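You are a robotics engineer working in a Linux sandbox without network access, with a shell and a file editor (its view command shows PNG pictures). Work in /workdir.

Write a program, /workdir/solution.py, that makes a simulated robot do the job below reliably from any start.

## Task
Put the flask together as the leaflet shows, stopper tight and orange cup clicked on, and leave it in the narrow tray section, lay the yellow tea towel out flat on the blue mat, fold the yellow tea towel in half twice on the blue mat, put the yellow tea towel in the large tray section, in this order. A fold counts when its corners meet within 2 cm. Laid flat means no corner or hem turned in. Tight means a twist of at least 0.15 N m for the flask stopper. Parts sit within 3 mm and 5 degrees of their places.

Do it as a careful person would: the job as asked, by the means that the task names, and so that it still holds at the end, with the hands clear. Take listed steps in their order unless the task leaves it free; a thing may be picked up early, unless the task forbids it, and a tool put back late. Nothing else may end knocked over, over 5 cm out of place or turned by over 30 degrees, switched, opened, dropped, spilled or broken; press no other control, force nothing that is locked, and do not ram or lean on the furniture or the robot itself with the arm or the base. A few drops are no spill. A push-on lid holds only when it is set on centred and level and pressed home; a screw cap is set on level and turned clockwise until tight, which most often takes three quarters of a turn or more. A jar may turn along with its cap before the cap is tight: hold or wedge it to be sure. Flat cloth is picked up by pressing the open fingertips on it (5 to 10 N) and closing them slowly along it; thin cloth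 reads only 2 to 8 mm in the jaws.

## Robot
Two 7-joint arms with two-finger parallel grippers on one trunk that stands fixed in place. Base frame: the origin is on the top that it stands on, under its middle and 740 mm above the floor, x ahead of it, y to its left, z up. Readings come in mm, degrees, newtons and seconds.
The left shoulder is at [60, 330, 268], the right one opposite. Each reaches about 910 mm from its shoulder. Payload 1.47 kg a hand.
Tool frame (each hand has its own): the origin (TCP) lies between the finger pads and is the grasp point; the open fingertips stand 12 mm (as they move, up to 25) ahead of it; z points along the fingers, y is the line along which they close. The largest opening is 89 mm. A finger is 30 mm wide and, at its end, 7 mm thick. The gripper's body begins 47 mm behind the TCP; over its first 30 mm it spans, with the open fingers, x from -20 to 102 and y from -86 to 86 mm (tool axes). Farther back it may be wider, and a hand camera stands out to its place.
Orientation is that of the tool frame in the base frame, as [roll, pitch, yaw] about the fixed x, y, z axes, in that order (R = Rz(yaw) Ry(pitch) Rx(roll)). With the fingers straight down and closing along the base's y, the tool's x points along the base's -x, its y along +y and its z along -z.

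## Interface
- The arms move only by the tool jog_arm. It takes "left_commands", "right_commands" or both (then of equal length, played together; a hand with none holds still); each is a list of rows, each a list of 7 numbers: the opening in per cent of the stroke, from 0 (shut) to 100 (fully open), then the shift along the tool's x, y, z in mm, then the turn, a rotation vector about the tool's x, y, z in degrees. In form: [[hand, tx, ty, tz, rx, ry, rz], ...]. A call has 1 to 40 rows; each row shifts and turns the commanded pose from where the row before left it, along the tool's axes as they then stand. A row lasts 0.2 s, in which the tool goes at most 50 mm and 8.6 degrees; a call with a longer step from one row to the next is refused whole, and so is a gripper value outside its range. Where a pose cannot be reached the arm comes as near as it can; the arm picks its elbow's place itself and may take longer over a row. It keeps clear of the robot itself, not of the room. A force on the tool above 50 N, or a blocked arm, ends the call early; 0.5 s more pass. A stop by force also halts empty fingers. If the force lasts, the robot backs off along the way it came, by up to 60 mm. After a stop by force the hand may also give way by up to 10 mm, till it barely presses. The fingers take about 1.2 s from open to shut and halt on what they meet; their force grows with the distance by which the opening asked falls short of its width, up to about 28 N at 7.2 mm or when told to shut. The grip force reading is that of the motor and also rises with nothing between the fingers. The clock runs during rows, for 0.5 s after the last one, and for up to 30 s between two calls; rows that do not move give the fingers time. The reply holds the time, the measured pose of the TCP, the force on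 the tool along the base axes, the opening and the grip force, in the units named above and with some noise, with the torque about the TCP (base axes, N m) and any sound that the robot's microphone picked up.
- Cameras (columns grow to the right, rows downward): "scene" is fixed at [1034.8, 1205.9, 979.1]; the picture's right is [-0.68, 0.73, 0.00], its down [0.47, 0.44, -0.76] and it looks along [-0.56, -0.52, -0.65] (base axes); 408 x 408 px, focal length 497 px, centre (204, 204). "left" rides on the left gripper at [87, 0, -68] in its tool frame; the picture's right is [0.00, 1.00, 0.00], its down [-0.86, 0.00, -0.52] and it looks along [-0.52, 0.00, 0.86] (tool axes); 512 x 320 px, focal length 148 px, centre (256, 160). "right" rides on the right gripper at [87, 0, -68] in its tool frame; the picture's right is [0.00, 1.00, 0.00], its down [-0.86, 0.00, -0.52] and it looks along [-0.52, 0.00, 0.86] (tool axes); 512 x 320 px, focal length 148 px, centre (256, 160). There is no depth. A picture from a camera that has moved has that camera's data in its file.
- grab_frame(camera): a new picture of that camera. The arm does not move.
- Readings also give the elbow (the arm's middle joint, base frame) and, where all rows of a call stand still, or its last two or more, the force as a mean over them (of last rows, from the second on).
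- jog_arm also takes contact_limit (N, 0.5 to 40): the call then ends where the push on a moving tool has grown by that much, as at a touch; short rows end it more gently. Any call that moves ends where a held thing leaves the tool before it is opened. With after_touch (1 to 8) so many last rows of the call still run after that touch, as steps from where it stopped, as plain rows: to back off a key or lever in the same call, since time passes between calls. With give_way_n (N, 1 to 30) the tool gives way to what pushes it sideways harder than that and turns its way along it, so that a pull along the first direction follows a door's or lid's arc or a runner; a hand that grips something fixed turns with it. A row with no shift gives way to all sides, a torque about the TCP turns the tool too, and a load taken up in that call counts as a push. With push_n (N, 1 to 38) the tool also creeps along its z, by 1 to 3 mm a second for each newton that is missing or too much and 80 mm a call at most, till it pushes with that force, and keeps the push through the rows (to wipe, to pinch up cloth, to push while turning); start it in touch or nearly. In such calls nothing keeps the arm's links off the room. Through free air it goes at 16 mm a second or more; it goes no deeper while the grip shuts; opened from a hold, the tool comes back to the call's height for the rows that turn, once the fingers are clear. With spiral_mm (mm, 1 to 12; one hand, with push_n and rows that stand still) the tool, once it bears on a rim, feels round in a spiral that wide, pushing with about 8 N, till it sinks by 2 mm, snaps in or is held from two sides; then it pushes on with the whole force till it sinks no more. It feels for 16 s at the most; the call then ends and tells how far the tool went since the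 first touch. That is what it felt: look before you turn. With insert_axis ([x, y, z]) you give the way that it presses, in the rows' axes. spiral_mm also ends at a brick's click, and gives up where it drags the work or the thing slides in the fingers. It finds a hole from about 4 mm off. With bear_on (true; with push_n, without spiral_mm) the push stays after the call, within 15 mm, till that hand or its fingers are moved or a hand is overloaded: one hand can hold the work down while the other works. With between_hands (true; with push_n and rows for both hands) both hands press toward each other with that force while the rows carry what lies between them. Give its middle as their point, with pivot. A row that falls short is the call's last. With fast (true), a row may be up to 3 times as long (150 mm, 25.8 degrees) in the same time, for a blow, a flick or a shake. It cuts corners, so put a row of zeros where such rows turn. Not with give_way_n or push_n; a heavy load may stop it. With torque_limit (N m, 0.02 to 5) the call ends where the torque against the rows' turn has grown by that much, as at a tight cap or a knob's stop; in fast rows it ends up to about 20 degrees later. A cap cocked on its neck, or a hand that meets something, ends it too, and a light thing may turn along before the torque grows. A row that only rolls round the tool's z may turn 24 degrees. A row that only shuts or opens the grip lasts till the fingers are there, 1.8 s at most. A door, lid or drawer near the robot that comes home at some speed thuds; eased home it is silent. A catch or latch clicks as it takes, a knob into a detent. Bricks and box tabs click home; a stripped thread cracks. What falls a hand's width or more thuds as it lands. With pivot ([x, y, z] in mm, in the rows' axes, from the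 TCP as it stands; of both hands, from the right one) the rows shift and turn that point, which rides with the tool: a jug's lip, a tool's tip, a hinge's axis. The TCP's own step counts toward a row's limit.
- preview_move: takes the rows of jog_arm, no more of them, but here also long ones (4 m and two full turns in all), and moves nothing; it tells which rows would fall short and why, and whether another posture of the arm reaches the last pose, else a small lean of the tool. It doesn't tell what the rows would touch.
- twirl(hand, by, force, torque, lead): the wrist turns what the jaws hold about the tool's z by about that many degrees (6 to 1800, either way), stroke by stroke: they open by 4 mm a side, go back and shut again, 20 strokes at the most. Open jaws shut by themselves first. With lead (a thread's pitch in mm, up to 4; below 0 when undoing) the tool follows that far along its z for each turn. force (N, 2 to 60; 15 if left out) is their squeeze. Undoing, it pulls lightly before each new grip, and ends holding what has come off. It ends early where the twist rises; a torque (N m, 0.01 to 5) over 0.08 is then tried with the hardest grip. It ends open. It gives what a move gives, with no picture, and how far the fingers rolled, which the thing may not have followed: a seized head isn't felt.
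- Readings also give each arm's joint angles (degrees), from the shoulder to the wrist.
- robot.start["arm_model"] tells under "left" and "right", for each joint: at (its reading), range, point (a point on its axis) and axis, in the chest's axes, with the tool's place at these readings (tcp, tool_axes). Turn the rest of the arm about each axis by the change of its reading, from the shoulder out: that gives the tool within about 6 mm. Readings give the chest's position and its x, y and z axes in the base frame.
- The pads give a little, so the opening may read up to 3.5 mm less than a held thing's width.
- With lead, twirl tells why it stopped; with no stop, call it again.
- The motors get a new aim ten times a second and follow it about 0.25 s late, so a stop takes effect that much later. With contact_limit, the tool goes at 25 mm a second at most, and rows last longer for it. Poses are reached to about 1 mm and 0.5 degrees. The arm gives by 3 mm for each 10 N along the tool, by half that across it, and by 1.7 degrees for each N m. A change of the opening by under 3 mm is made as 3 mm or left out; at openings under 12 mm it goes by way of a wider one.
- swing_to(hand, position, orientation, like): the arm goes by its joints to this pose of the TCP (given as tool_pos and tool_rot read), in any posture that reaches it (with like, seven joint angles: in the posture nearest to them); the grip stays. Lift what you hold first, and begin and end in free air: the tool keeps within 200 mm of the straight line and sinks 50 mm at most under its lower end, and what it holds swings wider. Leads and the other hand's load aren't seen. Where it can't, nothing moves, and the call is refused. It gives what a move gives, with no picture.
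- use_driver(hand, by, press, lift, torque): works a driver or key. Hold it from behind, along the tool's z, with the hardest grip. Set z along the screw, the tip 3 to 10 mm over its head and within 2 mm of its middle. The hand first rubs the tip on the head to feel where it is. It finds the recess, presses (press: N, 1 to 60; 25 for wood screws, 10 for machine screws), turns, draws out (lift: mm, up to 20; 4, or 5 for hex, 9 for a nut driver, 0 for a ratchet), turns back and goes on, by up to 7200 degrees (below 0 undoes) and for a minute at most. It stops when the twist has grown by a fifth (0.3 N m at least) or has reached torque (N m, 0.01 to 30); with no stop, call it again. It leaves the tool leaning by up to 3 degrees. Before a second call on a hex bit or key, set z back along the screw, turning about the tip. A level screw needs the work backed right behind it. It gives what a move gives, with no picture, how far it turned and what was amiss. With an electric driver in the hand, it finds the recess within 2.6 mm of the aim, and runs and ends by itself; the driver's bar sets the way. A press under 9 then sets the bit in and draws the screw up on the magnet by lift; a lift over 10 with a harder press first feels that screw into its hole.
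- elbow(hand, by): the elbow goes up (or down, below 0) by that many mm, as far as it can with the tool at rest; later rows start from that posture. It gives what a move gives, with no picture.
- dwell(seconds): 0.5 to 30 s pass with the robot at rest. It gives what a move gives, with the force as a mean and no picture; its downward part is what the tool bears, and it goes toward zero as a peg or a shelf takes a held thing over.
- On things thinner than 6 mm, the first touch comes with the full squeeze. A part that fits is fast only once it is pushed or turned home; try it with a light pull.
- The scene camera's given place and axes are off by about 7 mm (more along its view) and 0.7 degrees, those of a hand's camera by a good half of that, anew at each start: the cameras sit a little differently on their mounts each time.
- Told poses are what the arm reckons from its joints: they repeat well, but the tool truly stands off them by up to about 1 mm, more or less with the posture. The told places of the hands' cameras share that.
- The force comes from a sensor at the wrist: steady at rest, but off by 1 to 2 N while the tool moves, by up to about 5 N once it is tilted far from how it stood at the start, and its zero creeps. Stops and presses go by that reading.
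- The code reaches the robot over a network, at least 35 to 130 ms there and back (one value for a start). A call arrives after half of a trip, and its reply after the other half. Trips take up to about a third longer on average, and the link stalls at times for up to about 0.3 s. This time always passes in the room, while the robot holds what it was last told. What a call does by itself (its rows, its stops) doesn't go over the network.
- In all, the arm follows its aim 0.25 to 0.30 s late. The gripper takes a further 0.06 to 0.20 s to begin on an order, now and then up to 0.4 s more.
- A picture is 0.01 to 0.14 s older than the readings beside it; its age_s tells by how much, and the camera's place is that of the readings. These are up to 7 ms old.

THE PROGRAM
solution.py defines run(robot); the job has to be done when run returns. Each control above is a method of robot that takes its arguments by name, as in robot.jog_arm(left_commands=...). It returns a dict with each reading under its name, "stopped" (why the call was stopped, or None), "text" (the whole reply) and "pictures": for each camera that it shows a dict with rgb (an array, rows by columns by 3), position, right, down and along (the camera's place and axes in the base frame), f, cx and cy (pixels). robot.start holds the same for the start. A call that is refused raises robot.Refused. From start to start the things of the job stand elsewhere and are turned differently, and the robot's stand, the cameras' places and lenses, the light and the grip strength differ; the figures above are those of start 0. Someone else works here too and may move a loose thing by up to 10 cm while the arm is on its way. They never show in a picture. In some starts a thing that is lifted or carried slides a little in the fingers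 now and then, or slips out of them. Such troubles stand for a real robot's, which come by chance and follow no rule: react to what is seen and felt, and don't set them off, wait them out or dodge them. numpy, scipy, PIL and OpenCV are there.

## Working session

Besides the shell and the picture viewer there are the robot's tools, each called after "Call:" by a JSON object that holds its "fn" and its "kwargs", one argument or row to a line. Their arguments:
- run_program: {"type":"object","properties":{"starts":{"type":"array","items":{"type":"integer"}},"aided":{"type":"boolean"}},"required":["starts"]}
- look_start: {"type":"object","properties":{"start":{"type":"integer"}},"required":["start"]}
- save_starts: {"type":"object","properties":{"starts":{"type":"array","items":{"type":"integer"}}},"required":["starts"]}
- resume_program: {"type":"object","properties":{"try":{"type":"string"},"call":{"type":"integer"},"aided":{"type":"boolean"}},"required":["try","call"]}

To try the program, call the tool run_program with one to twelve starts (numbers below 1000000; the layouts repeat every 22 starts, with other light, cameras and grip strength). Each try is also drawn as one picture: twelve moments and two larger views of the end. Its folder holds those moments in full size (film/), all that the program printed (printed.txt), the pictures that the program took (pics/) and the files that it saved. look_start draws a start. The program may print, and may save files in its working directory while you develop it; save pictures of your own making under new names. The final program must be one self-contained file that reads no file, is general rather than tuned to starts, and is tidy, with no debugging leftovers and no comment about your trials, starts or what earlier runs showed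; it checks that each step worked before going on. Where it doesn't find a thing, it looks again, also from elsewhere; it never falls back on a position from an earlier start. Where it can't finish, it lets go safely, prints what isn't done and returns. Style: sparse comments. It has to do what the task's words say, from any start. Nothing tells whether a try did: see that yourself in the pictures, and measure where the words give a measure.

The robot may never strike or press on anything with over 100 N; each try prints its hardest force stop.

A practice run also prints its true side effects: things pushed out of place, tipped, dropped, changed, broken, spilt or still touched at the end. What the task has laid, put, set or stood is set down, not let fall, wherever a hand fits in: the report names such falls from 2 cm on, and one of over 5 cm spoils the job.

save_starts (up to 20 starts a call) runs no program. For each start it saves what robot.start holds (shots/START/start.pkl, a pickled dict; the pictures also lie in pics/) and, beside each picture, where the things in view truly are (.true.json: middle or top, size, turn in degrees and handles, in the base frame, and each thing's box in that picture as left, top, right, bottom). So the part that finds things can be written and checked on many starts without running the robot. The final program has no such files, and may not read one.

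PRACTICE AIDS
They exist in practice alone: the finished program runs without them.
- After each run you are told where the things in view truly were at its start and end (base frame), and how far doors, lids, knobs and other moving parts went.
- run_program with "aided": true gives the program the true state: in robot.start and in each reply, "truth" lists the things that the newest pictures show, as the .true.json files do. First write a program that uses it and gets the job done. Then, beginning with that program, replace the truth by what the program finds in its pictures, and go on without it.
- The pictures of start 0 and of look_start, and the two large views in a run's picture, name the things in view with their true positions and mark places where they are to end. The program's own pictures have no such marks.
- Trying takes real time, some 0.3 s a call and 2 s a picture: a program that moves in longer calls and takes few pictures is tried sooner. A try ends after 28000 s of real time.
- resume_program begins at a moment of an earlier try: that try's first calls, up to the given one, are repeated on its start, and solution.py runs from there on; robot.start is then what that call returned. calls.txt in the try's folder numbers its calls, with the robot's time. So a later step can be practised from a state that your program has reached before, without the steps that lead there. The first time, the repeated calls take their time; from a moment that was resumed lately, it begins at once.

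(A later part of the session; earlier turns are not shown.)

View /workdir/viz/m.png

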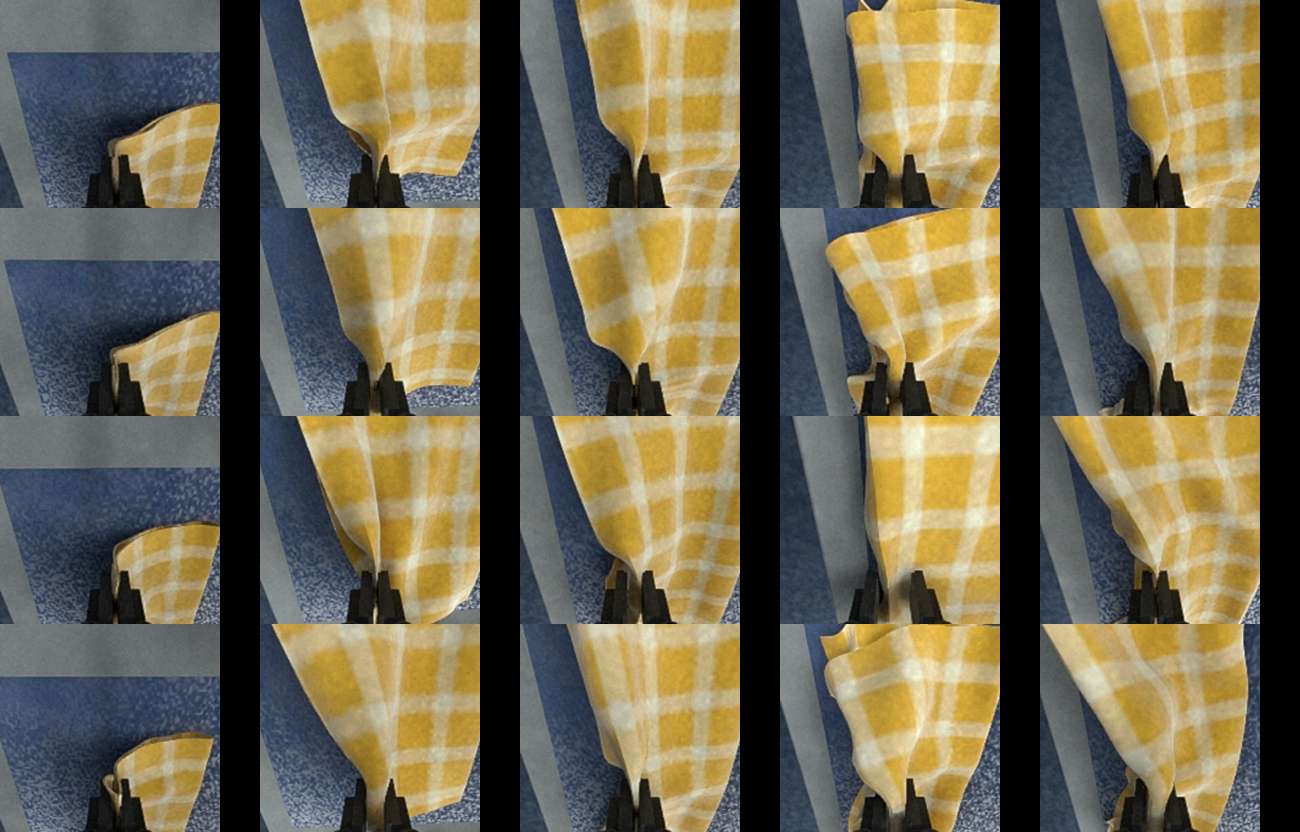

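```bash
cd /workdir; ls; ls src; wc -l src/*.py y_*.py
```

```text
crops.py
dev.py
g.sh
last.sh
mk.sh
mont.py
pics
runs
shots
show.py
solution.py
src
start0
t_cal.py
t_cam.py
t_clear.py
t_col.py
t_k.py
t_k2.py
t_k3.py
t_leaf.py
t_m.py
t_ov.py
t_parts.py
t_ring.py
t_sh.py
t_tray.py
viz
a_head.py
b_motion.py
base0.py
c_view.py
d_things.py
e_cloth.py
f_bench.py
g_flask.py
h_towel.py
x1.py
x10.py
x11.py
x12.py
x13.py
x14.py
x15.py
x16.py
x17.py
x18.py
x19.py
x2.py
x20.py
x21.py
x22.py
x3.py
x4.py
x5.py
x6.py
x7.py
x8.py
x9.py
y_carry.py
y_fold2.py
y_lib.py
z_dev.py
    61 src/a_head.py
   222 src/b_motion.py
    48 src/base0.py
   206 src/c_view.py
   130 src/d_things.py
    50 src/e_cloth.py
    45 src/f_bench.py
   220 src/g_flask.py
   144 src/h_towel.py
    33 src/x1.py
    13 src/x10.py
   126 src/x11.py
   139 src/x12.py
   152 src/x13.py
   176 src/x14.py
     7 src/x15.py
    50 src/x16.py
    60 src/x17.py
     9 src/x18.py
     8 src/x19.py
    65 src/x2.py
     8 src/x20.py
    16 src/x21.py
    25 src/x22.py
    56 src/x3.py
    81 src/x4.py
    20 src/x5.py
     7 src/x6.py
     8 src/x7.py
    60 src/x8.py
    60 src/x9.py
    48 src/y_carry.py
    52 src/y_fold2.py
   103 src/y_lib.py
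    75 src/z_dev.py
  2583 total
```

```bash
cd /workdir; cat src/a_head.py src/b_motion.py
```

```text
"""Assemble a flask, then spread, fold and stow a tea towel, with two arms."""
from typing import Callable, NamedTuple

import cv2
import numpy as np
from scipy import ndimage, optimize
from scipy.spatial.transform import Rotation

LEFT, RIGHT = 'left', 'right'
UP = np.array([0.0, 0.0, 1.0])


class Trouble(Exception):
    pass


# ---------------------------------------------------------------- geometry

def unit(v):
    v = np.asarray(v, float)
    return v / (np.linalg.norm(v) + 1e-12)


def dist(a, b):
    return float(np.linalg.norm(np.asarray(a, float) - np.asarray(b, float)))


def at(xy, z):
    return np.array([xy[0], xy[1], z], float)


def heading(v):
    return float(np.degrees(np.arctan2(v[1], v[0])))


def direction(angle):
    return np.array([np.cos(np.radians(angle)), np.sin(np.radians(angle))])


def wrap(angle, period=360.0):
    return (angle + period / 2) % period - period / 2


def turn(rotvec):
    return Rotation.from_rotvec(rotvec, degrees=True).as_matrix()


def rotvec(matrix):
    return Rotation.from_matrix(matrix).as_rotvec(degrees=True)


def frame(z, x):
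    z = unit(z)
    x = unit(np.asarray(x, float) - z * np.dot(x, z))
    return np.column_stack([x, np.cross(z, x), z])


def down(yaw, lean=0.0, toward=0.0):
    """Fingers down, camera on the side `yaw`, tips leaning by `lean` to the side `toward`."""
    return turn(at(direction(toward - 90), 0) * lean) @ frame(-UP, at(direction(yaw), 0))


# ---------------------------------------------------------------- arms

ELBOW_LIMIT = -105      # the elbows keep ahead of this x, clear of the window


class Chain:
    """Kinematics of one arm in the base frame."""

    def __init__(self, model, chest):
        self.zero = np.array(model['at'], float)
        self.range = np.array(model['range'], float)
        self.points = np.array(model['point'], float) + chest
        self.axes = np.array([unit(a) for a in model['axis']])
        self.tcp = np.array(model['tcp'], float) + chest
        self.tool = Rotation.from_matrix(np.array(model['tool_axes'], float).T).as_matrix()
        self.base = self.points[0, :2]
        self.sense = np.sign(self.axes[0, 2])

    def forward(self, q):
        rot, shift = np.eye(3), np.zeros(3)
        points, axes = [], []
        steps = Rotation.from_rotvec(self.axes * (q - self.zero)[:, None], degrees=True).as_matrix()
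        for point, axis, step in zip(self.points, self.axes, steps):
            points.append(rot @ point + shift)
            axes.append(rot @ axis)
            shift = shift + rot @ (point - step @ point)
            rot = rot @ step
        return rot @ self.tcp + shift, rot @ self.tool, np.array(points), np.array(axes)

    def inverse(self, pos, rot):
        """Joint angles for a pose with the elbow up, or None when it is not within easy reach."""
        wrist = pos - 200 * rot[:, 2]
        q = np.array([self.sense * heading(wrist[:2] - self.base), 0, 0, 110, 0, 70, 0], float)
        free = [0, 1, 3, 4, 5, 6]
        for count in range(60):
            p, r, points, axes = self.forward(q)
            if count == 0:
                x = r.T @ rot[:, 0]
                q[6] = heading(x) * np.sign(axes[6] @ r[:, 2])
                continue
            error = np.r_[pos - p, 200 * np.radians(rotvec(rot @ r.T))]
            if np.linalg.norm(error) < 0.5:
                q[6] = wrap(q[6])
                inside = (q > self.range[:, 0] + 6) & (q < self.range[:, 1] - 6)
                return q if inside.all() and q[3] > 30 and points[3, 0] > ELBOW_LIMIT else None
            jac = np.vstack([np.cross(axes, p - points).T, 200 * axes.T])[:, free]
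            step = np.degrees(np.linalg.solve(jac.T @ jac + 100 * np.eye(6), jac.T @ error))
            q[free] += step * min(1.0, 20 / np.abs(step).max())
        return None

    def roll_between(self, q0, q1):
        rots = [self.forward(q0 + (q1 - q0) * s)[1] for s in np.linspace(0, 1, 9)]
        return sum(rotvec(a.T @ b)[2] for a, b in zip(rots, rots[1:]))


class Arms:
    """Moves the hands to poses given in the base frame."""

    def __init__(self, robot):
        self.robot = robot
        self.state = robot.start
        chest = np.array(robot.start['chest position'], float)
        self.chain = {h: Chain(robot.start['arm_model'][h], chest) for h in (LEFT, RIGHT)} \
            if 'arm_model' in robot.start else load_chains()
        self.grip = {h: self.percent(self.width(h)) if self.width(h) > 9 else 0.0 for h in (LEFT, RIGHT)}
        self.aim = {h: (self.pos(h), self.rot(h)) for h in (LEFT, RIGHT)}

    def pos(self, hand):
        return np.array(self.state[hand + '_tool_pos'], float)

    def rot(self, hand):
        return Rotation.from_euler('xyz', self.state[hand + '_tool_rot'], degrees=True).as_matrix()

    def joints(self, hand):
        return np.array(self.state[hand + '_joint angles'], float)

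    def width(self, hand):
        return float(self.state[hand + '_grip_width'])

    def force(self, hand):
        return np.array(self.state[hand + '_force'], float)

    def outward(self, hand, xy):
        return heading(np.asarray(xy)[:2] - self.chain[hand].base)

    @staticmethod
    def percent(width):
        return float(np.clip(width / 0.89, 0, 100))

    def call(self, name, aims=None, **args):
        """Call the robot, and keep track of the poses that the next rows start from."""
        self.state = getattr(self.robot, name)(**args)
        trace(self, name, args)
        for hand, aim in (aims or {}).items():
            near = aim and dist(aim[0], self.pos(hand)) < 3 and np.abs(rotvec(aim[1].T @ self.rot(hand))).max() < 2
            self.aim[hand] = aim if near and not self.state['stopped'] else (self.pos(hand), self.rot(hand))
        return self.state

    def jog(self, rows, aims=None, **options):
        commands = {h + '_commands': [[float(v) for v in row] for row in r] for h, r in rows.items()}
        return self.call('jog_arm', aims or dict.fromkeys(rows), **commands, **options)

    def still(self, hand, count=1):
        return [[self.grip[hand], 0, 0, 0, 0, 0, 0]] * count

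    def set_grip(self, widths):
        for hand, width in widths.items():
            self.grip[hand] = self.percent(width)
        return self.jog({h: self.still(h) for h in widths}, {h: self.aim[h] for h in widths})

    def leg(self, hand, start, goal, joints, around):
        """A function from 0..1 to poses, the number of rows it needs, and the joints at its end."""
        (p0, r0), (p1, r1) = start, goal
        chain = self.chain[hand]
        swing = np.cross(UP, r0.T @ r1[:, 2])
        swing = unit(swing) * np.degrees(np.arctan2(np.linalg.norm(swing), r0[:, 2] @ r1[:, 2]))
        roll = rotvec((r0 @ turn(swing)).T @ r1)[2]
        if around or abs(roll) > 20:
            end = chain.inverse(p1, r1)
            if end is not None:
                roll += 360 * round((chain.roll_between(joints, end) - roll) / 360)
                joints = end
        a, b = p0[:2] - chain.base, p1[:2] - chain.base

        def pose(s):
            p = p0 + (p1 - p0) * s
            if around:
                radius = np.linalg.norm(a) * (1 - s) + np.linalg.norm(b) * s
                p[:2] = chain.base + radius * direction(heading(a) * (1 - s) + heading(b) * s)
            return p, r0 @ turn(swing * s) @ turn(UP * roll * s)

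        marks = [pose(s)[0] for s in np.linspace(0, 1, 9)]
        length = 8 * max(dist(u, v) for u, v in zip(marks, marks[1:]))
        return pose, length, np.hypot(np.linalg.norm(swing), roll), joints

    def move(self, ways, step=45.0, around=False, hold=0, **options):
        """Lead each hand through its list of (position, orientation); the hands keep in step."""
        poses = {h: [self.aim[h]] for h in ways}
        joints = {h: self.joints(h) for h in ways}
        for goals in zip(*ways.values()):
            legs, count = {}, 1
            for hand, (p, r) in zip(ways, goals):
                start = poses[hand][-1]
                goal = np.asarray(p, float), start[1] if r is None else r
                legs[hand], length, angle, joints[hand] = self.leg(hand, start, goal, joints[hand], around)
                count = max(count, int(np.ceil(length / step)), int(np.ceil(angle / 8.2)))
            for hand in ways:
                poses[hand] += [legs[hand](i / count) for i in range(1, count + 1)]
        rows = {h: [[self.grip[h], *(r0.T @ (p1 - p0)), *rotvec(r0.T @ r1)]
                    for (p0, r0), (p1, r1) in zip(way, way[1:])] + self.still(h, hold)
                for h, way in poses.items()}
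        for first in range(0, len(rows[next(iter(rows))]), 40):
            aims = {h: way[:first + 41][-1] for h, way in poses.items()}
            self.jog({h: r[first:first + 40] for h, r in rows.items()}, aims, **options)
            if self.state['stopped']:
                return False
        return all(dist(self.pos(h), poses[h][-1][0]) < 8 for h in ways)

    def go(self, hand, pos, rot=None, **options):
        return self.move({hand: [(pos, rot)]}, **options)

    def rise(self, hand, z):
        if self.pos(hand)[2] < z - 3:
            self.go(hand, at(self.aim[hand][0], z))

    def swing(self, hand, pos, rot):
        """Go by the joints to a pose, ending with the elbow up."""
        pos = np.asarray(pos, float)
        like = self.chain[hand].inverse(pos, rot)
        if like is None:
            raise Trouble(f'the {hand} hand does not reach {pos.round()}')
        pitch = -np.arcsin(np.clip(rot[2, 0], -1, 1))
        yaw = np.arctan2(rot[1, 0], rot[0, 0]) if np.hypot(*rot[:2, 0]) > 1e-6 else 0.0
        rest = (turn(UP * np.degrees(yaw)) @ turn([0, np.degrees(pitch), 0])).T @ rot
        angles = np.degrees([np.arctan2(rest[2, 1], rest[1, 1]), pitch, yaw])
        self.call('swing_to', {hand: (pos, rot)}, hand=hand, position=pos.tolist(), orientation=angles.tolist(),
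                  like=like.tolist())

    def tidy(self, hand):
        """Bring a drifted elbow back up."""
        if abs(self.joints(hand)[2]) > 25 or self.state[hand + '_elbow'][0] < ELBOW_LIMIT:
            self.call('elbow', {hand: self.aim[hand]}, hand=hand, by=150)

    def travel(self, hand, pos, rot, over):
        """Go to a pose, crossing the table no lower than `over`."""
        if dist(self.pos(hand)[:2], pos[:2]) < 20:
            over = 0
        self.rise(hand, over)
        self.swing(hand, at(pos, max(over, pos[2])), rot)
        if over > pos[2]:
            self.go(hand, pos, hold=1)

    def upright(self, hand, pos, yaw):
        """Fingers down, or leaning as little as the reach allows."""
        for lean in (0, 10, -10, 20, -20, 30, -30, 40, -40, 50):
            rot = down(yaw, lean, self.outward(hand, pos))
            if self.chain[hand].inverse(np.asarray(pos, float), rot) is not None:
                return rot
        raise Trouble(f'the {hand} hand does not reach {np.round(pos)}')

    def feel(self, hand, z, limit=3):
        """Go straight down to z, or to the first touch; tell whether there was one."""
        self.go(hand, at(self.aim[hand][0], z), step=5, contact_limit=limit)
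        return bool(self.state['stopped'])

    def push(self, hand, force, **options):
        return self.jog({hand: self.still(hand, 5)}, push_n=force, **options)

    def tips(self, hand):
        """Height of the fingertips of a hand that points down."""
        return self.pos(hand)[2] - fingers(self.width(hand))

    def picture(self, camera):
        reply = self.robot.grab_frame(camera=camera)
        record(self, camera, reply)
        return reply['pictures'][camera]


def fingers(width):
    """How far the fingertips stand ahead of the TCP at an opening."""
    return float(np.interp(width, [25, 40, 58, 75, 89], [25, 24, 21, 17, 12]))
```

```bash
cd /workdir; cat src/c_view.py src/d_things.py
```

```text
# ---------------------------------------------------------------- pictures

class Lens:
    """What has been learnt about one hand camera: its mounting error and its colour cast."""

    def __init__(self):
        self.mount = np.zeros(6)
        self.gain = np.ones(3)


class View:
    """A picture with its pinhole camera."""

    def __init__(self, picture, lens):
        self.lens = lens
        self.rgb = np.asarray(picture['rgb'], np.float32)
        self.told_origin = np.array(picture['position'], float)
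        self.told_axes = np.array([picture['right'], picture['down'], picture['along']], float)
        self.f = float(picture['f'])
        self.centre = np.array([picture['cx'], picture['cy']], float) - 0.5

    def pose(self):
        return self.told_origin + self.lens.mount[:3] @ self.told_axes, turn(self.lens.mount[3:]) @ self.told_axes

    def project(self, points):
        origin, axes = self.pose()
        local = (np.asarray(points, float) - origin) @ axes.T
        return self.centre + self.f * local[..., :2] / np.maximum(local[..., 2:], 1e-3)

    def on_plane(self, pixels, z):
        origin, axes = self.pose()
        flat = (np.asarray(pixels, float) - self.centre) / self.f
        ray = np.concatenate([flat, np.ones_like(flat[..., :1])], -1) @ axes
        return origin + ray * (z - origin[2]) / ray[..., 2:]

    def sample(self, points):
        """Balanced colours at a 2-d array of points, and which points are seen past the gripper."""
        pixels = self.project(points).astype(np.float32)
        colours = cv2.remap(self.rgb, pixels[..., 0], pixels[..., 1], cv2.INTER_LINEAR,
                            borderMode=cv2.BORDER_REPLICATE)
        across, below = np.moveaxis(np.abs(pixels - (self.centre[0], 0)), -1, 0)
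        slope = (below - self.centre[1]) / self.f
        gripper = (slope > 0.11) & (across / self.f < 0.42 + 1.15 * slope)
        seen = (across < self.centre[0] - 1) & (pixels[..., 1] > 1) & (slope < 0.72) & ~gripper
        return (colours + 6) * self.lens.gain, seen


class Grid:
    """A level raster of points in the base frame."""

    def __init__(self, low, high, cell):
        self.low, self.cell = np.array(low[:2], float), cell
        self.xy = np.stack(np.meshgrid(*[np.arange(a, b, cell) for a, b in zip(self.low, high)], indexing='ij'), -1)

    def points(self, z):
        return np.dstack([self.xy, np.full(self.xy.shape[:2], float(z))])

    def place(self, index):
        return self.low + self.cell * np.asarray(index, float)

    def within(self, xy, radius):
        return np.linalg.norm(self.xy - np.asarray(xy)[:2], axis=-1) < radius

    def outline(self, mask):
        """The boundary of the largest patch of a mask, in mm."""
        contours = cv2.findContours(mask.astype(np.uint8), cv2.RETR_EXTERNAL, cv2.CHAIN_APPROX_NONE)[0]
        if not contours:
            return np.zeros((0, 2))
        return self.place(max(contours, key=cv2.contourArea)[:, 0, ::-1])


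TABLE = Grid((60, -60), (540, 980), 2.0)


def chroma(colours):
    """Red over blue and red over green, as logarithms."""
    logs = np.log(colours)
    return logs[..., 0] - logs[..., 2], logs[..., 0] - logs[..., 1]


def disc(radius):
    return cv2.getStructuringElement(cv2.MORPH_ELLIPSE, (2 * radius + 1, 2 * radius + 1))


def morph(mask, operation, radius):
    return cv2.morphologyEx(mask.astype(np.uint8), operation, disc(radius)) > 0


class Box:
    """A rectangle on the table; its first side runs nearest to the x axis."""

    def __init__(self, centre, size, yaw):
        self.centre, self.size, self.yaw = np.array(centre, float), np.array(size, float), float(yaw)
        self.axes = np.array([direction(yaw), direction(yaw + 90)])

    @classmethod
    def around(cls, points):
        centre, size, yaw = cv2.minAreaRect(np.asarray(points, np.float32))
        quarters = round(yaw / 90)
        return cls(centre, size[::-1] if quarters % 2 else size, yaw - 90 * quarters)

    def local(self, xy):
        return (np.asarray(xy)[..., :2] - self.centre) @ self.axes.T

    def world(self, local):
        return self.centre + np.asarray(local, float) @ self.axes

    def outside(self, xy):
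        return np.max(np.abs(self.local(xy)) - self.size / 2, axis=-1)

    def corner(self, signs):
        return self.world(self.size / 2 * signs)


def balance(views):
    """Set the camera's gains so that the commonest near-grey, the table top, comes out grey."""
    tints = []
    for view in views:
        colours, seen = view.sample(TABLE.points(0))
        tints.append(np.dstack(chroma(cv2.blur(colours, (5, 5))))[seen])
    counts, warm, red = np.histogram2d(*np.concatenate(tints).T, bins=60, range=[(-0.3, 0.3)] * 2)
    i, j = np.unravel_index(np.argmax(ndimage.gaussian_filter(counts, 1.5)), counts.shape)
    gain = np.array([0, red[j] + 0.005, warm[i] + 0.005])
    views[0].lens.gain *= np.exp(gain - gain.mean())


def vote(views, test, z=0, grid=TABLE):
    """For each cell, the share of the views seeing it whose colour there passes a test."""
    passed, seen_by = 0, 0
    for view in views:
        colours, seen = view.sample(grid.points(z))
        passed = passed + (seen & test(*chroma(cv2.blur(colours, (3, 3)))))
        seen_by = seen_by + seen
    return passed / np.maximum(seen_by, 1)


def is_blue(warm, red):
    return (warm < -0.15) & (warm < red - 0.08)


def is_yellow(warm, red):
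    return (warm > 0.55) & (red < 0.42 * warm) & (red > 0)


def rough_mat(views):
    mask = morph((vote(views, is_blue) > 0.4) | (vote(views, is_yellow) > 0.3), cv2.MORPH_CLOSE, 5)
    outline = TABLE.outline(morph(mask & (TABLE.xy[..., 0] < 490), cv2.MORPH_OPEN, 20))
    if len(outline) < 400:
        raise Trouble('the mat is not in sight')
    return Box.around(outline)


def mat_edges(view, mat, reach):
    """Pixels where blue meets grey along the mat's sides, each with its axis and side."""
    found = []
    steps = np.linspace(-reach, reach, 41)
    for axis, side in ((0, 1), (0, -1), (1, 1), (1, -1)):
        along = np.arange(-mat.size[1 - axis] / 2 + 15, mat.size[1 - axis] / 2 - 15, 2.0)
        local = np.zeros((len(along), len(steps), 2))
        local[..., axis] = side * (mat.size[axis] / 2 + steps)
        local[..., 1 - axis] = along[:, None]
        points = np.dstack([mat.world(local), np.ones(local.shape[:2])])
        colours, seen = view.sample(points)
        colours = ndimage.uniform_filter1d(colours, 7, axis=0)
        warm, red = chroma(colours)
        for row in range(3, len(along) - 3, 5):
            inner, outer = np.median(warm[row, :8]), np.median(warm[row, -8:])
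            if not seen[row].all() or inner > -0.25 or abs(outer) > 0.1 or np.abs(red[row, -8:]).max() > 0.1:
                continue
            if warm[row].max() > 0.15 or np.ptp(np.log(colours[row, -8:, 1])) > 0.2:
                continue
            level = colours[row, :, 2] - colours[row, :, 0]
            step = np.argmin(np.convolve(level, [1] * 4 + [-1] * 4, 'valid')[4:-4]) + 8
            high, low = level[step - 8:step - 4].mean(), level[step + 4:step + 8].mean()
            if high - low > 6:
                place = step - 4.5 + np.sum((level[step - 4:step + 4] - low) / (high - low))
                point = points[row, 0] + (points[row, 1] - points[row, 0]) * place
                found.append([*view.project(point), axis, side])
    return np.array(found).reshape(-1, 4)


def calibrate(views, mat, learn_mat):
    """Fit the camera's mounting, and the mat if asked, so that the mat's sides agree in all views."""
    lens = views[0].lens
    for reach in (30, 14, 10):
        edges = [mat_edges(view, mat, reach) for view in views]
        known = np.r_[mat.centre, mat.size, mat.yaw]

        def misfit(guess):
            lens.mount = guess[:6]
            box = Box(guess[6:8], guess[8:10], guess[10])
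            errors = [guess[:3] / 8, guess[3:6] / 0.8, (guess[6:] - known) * (0.02 if learn_mat else 50)]
            for view, found in zip(views, edges):
                points = view.on_plane(found[:, :2], 1)
                axis = found[:, 2].astype(int)
                gap = box.local(points)[np.arange(len(axis)), axis] * found[:, 3] - box.size[axis] / 2
                errors.append(gap * 300 / np.linalg.norm(points - view.told_origin, axis=1))
            return np.concatenate(errors)

        fit = optimize.least_squares(misfit, np.r_[lens.mount, known], loss='soft_l1', f_scale=0.7, diff_step=None)
        lens.mount = fit.x[:6]
        mat = Box(fit.x[6:8], fit.x[8:10], fit.x[10])
        log('calib', reach, [len(e) for e in edges], lens.mount.round(2), fit.x[6:].round(1), np.median(np.abs(fit.fun)).round(2))
    return mat


# ---------------------------------------------------------------- flask parts and tray

class Part(NamedTuple):
    """An upright round part, in mm."""
    name: str
    tinted: Callable
    width: float
    height: float
    rims: tuple         # radii of the circles that its top shows
    depth: float        # how far down the fingertips take it
    set_on: float       # its top above the flask's foot when it is let go
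    home: float         # its top above the flask's foot when it is in place


def is_grey(warm, red):
    return (np.abs(warm) < 0.35) & (np.abs(red) < 0.2)


def is_green(warm, red):
    return (red < -0.2) & (warm > red)


def is_orange(warm, red):
    return (red > 0.15) & (red > 0.45 * warm)


BODY = Part('flask body', is_green, 58, 136, (12.5, 15.5), 56, 136, 136)
STRAINER = Part('strainer', is_grey, 22, 42, (9.0, 11.3), 18, 156, 146)
STOPPER = Part('stopper', is_grey, 39, 31, (18.5,), 22, 156, 149)
WHITE_CUP = Part('white cup', is_grey, 47, 40, (22.0,), 26, 157, 157)
ORANGE_CUP = Part('orange cup', is_orange, 58, 52, (27.5,), 32, 169, 164)
FLASK = ORANGE_CUP._replace(name='flask', height=164, depth=56)
PARTS = BODY, ORANGE_CUP, WHITE_CUP, STOPPER, STRAINER


def roundness(view, grid, z, radius, width):
    """How well the edges seen at height z run along a circle about each cell (-1 to 1), and where it is seen."""
    colours, seen = view.sample(grid.points(z))
    logs = cv2.GaussianBlur(np.log(colours), (0, 0), 0.7 * width / grid.cell)
    dx, dy = np.gradient(logs, grid.cell, axis=(0, 1))
    weight = seen / ((dx * dx + dy * dy).sum(2) + (0.06 / width) ** 2)
    steps = np.arange(-int((radius + 3 * width) / grid.cell), int((radius + 3 * width) / grid.cell) + 1) * grid.cell
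    x, y = np.meshgrid(steps, steps, indexing='ij')
    ring = np.exp(-0.5 * ((np.hypot(x, y) - radius) / width) ** 2)
    ring /= ring.sum()
    angle = 2 * np.arctan2(y, x)
    score = (cv2.filter2D((dx * dx - dy * dy).sum(2) * weight, -1, ring * np.cos(angle))
             + cv2.filter2D(2 * (dx * dy).sum(2) * weight, -1, ring * np.sin(angle)))
    return score, cv2.filter2D(seen.astype(float), -1, ring)


def peak(grid, score):
    i, j = np.unravel_index(np.argmax(score), score.shape)
    near = score[max(i - 1, 0):i + 2, max(j - 1, 0):j + 2]
    shift = np.zeros(2)
    if near.shape == (3, 3):
        for axis, (a, b, c) in enumerate((near[:, 1], near[1, :])):
            shift[axis] = 0.5 * (a - c) / min(a - 2 * b + c, -1e-9)
    return grid.place((i, j) + shift), float(score[i, j])


def part_map(views, part, grid):
    rim = np.mean(part.rims)
    scores, seen = zip(*[roundness(view, grid, part.height, rim, 1.6) for view in views])
    score = sum(scores) / np.maximum(sum(seen), 1.5)
    tint = vote(views, part.tinted, 0.3 * part.height if part is BODY else part.height, grid)
    tint = ndimage.uniform_filter(tint, int(1.3 * rim / grid.cell))
    return score * np.clip(tint / 0.5, 0.2, 1)


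def find_parts(views, parts, taken=()):
    """Where each part most likely stands; `taken` lists (place, radius) where none can be."""
    places, taken = {}, list(taken)
    for part in parts:
        score = part_map(views, part, TABLE)
        for xy, radius in taken:
            score[TABLE.within(xy, radius + part.width / 2 - 4)] = 0
        xy, best = peak(TABLE, score)
        log('part', part.name, xy.round(1), round(best, 2))
        if best > 0.3:
            places[part] = xy
            taken.append((xy, part.width / 2))
    return places


def find_top(view, part, near, z):
    """The middle of a part's top circle close to a guess, or None."""
    grid = Grid(near - 60, near + 60, 0.6)
    score = np.mean([roundness(view, grid, z, rim, 0.8)[0] for rim in part.rims], axis=0)
    xy, best = peak(grid, np.where(grid.within(near, 12), score, 0))
    log('top', part.name, xy.round(1), round(best, 2))
    return xy if best > 0.3 and dist(xy, near) < 11 else None


TRAY_SIZE, TRAY_HEIGHT, TRAY_FLOOR = np.array([345.0, 220.0]), 28, 6
NARROW_AT, DIVIDER_AT, LARGE_AT = -127, -85, 42


def is_brown(warm, red):
    return (warm > 0.2) & (red > 0.1) & (red > 0.42 * warm)


def find_tray(views):
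    """The tray, turned so that its first axis runs from the narrow section to the large one."""
    brown = np.minimum(vote(views, is_brown, 0), vote(views, is_brown, TRAY_HEIGHT))
    outline = TABLE.outline(morph(morph(brown > 0.7, cv2.MORPH_CLOSE, 3), cv2.MORPH_OPEN, 25))
    if len(outline) < 300:
        raise Trouble('the tray is not in sight')
    rough = Box.around(outline)

    def misfit(pose):
        return Box(pose[:2], pose[3:], pose[2]).outside(outline)

    first = np.r_[rough.centre, rough.yaw + (0 if rough.size[0] > rough.size[1] else 90), TRAY_SIZE]
    pose = optimize.least_squares(misfit, first, loss='cauchy').x
    if np.abs(pose[3:] - TRAY_SIZE).max() > 25:
        raise Trouble('the tray is partly hidden')
    trays = [Box(pose[:2], TRAY_SIZE, pose[2] + flip) for flip in (0, 180)]
    log('tray', pose.round(1), [divider_contrast(views, tray) for tray in trays])
    return max(trays, key=lambda tray: divider_contrast(views, tray))


def divider_contrast(views, tray):
    local = Grid((DIVIDER_AT - 20, -80), (DIVIDER_AT + 20, 80), 2.0)
    points = np.dstack([tray.world(local.xy), local.points(TRAY_HEIGHT)[..., 2]])
    spreads = [np.ptp(np.log(colours).mean((1, 2))) for colours, seen in (view.sample(points) for view in views)
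               if seen.all()]
    return float(np.mean(spreads)) if spreads else 0.0
```

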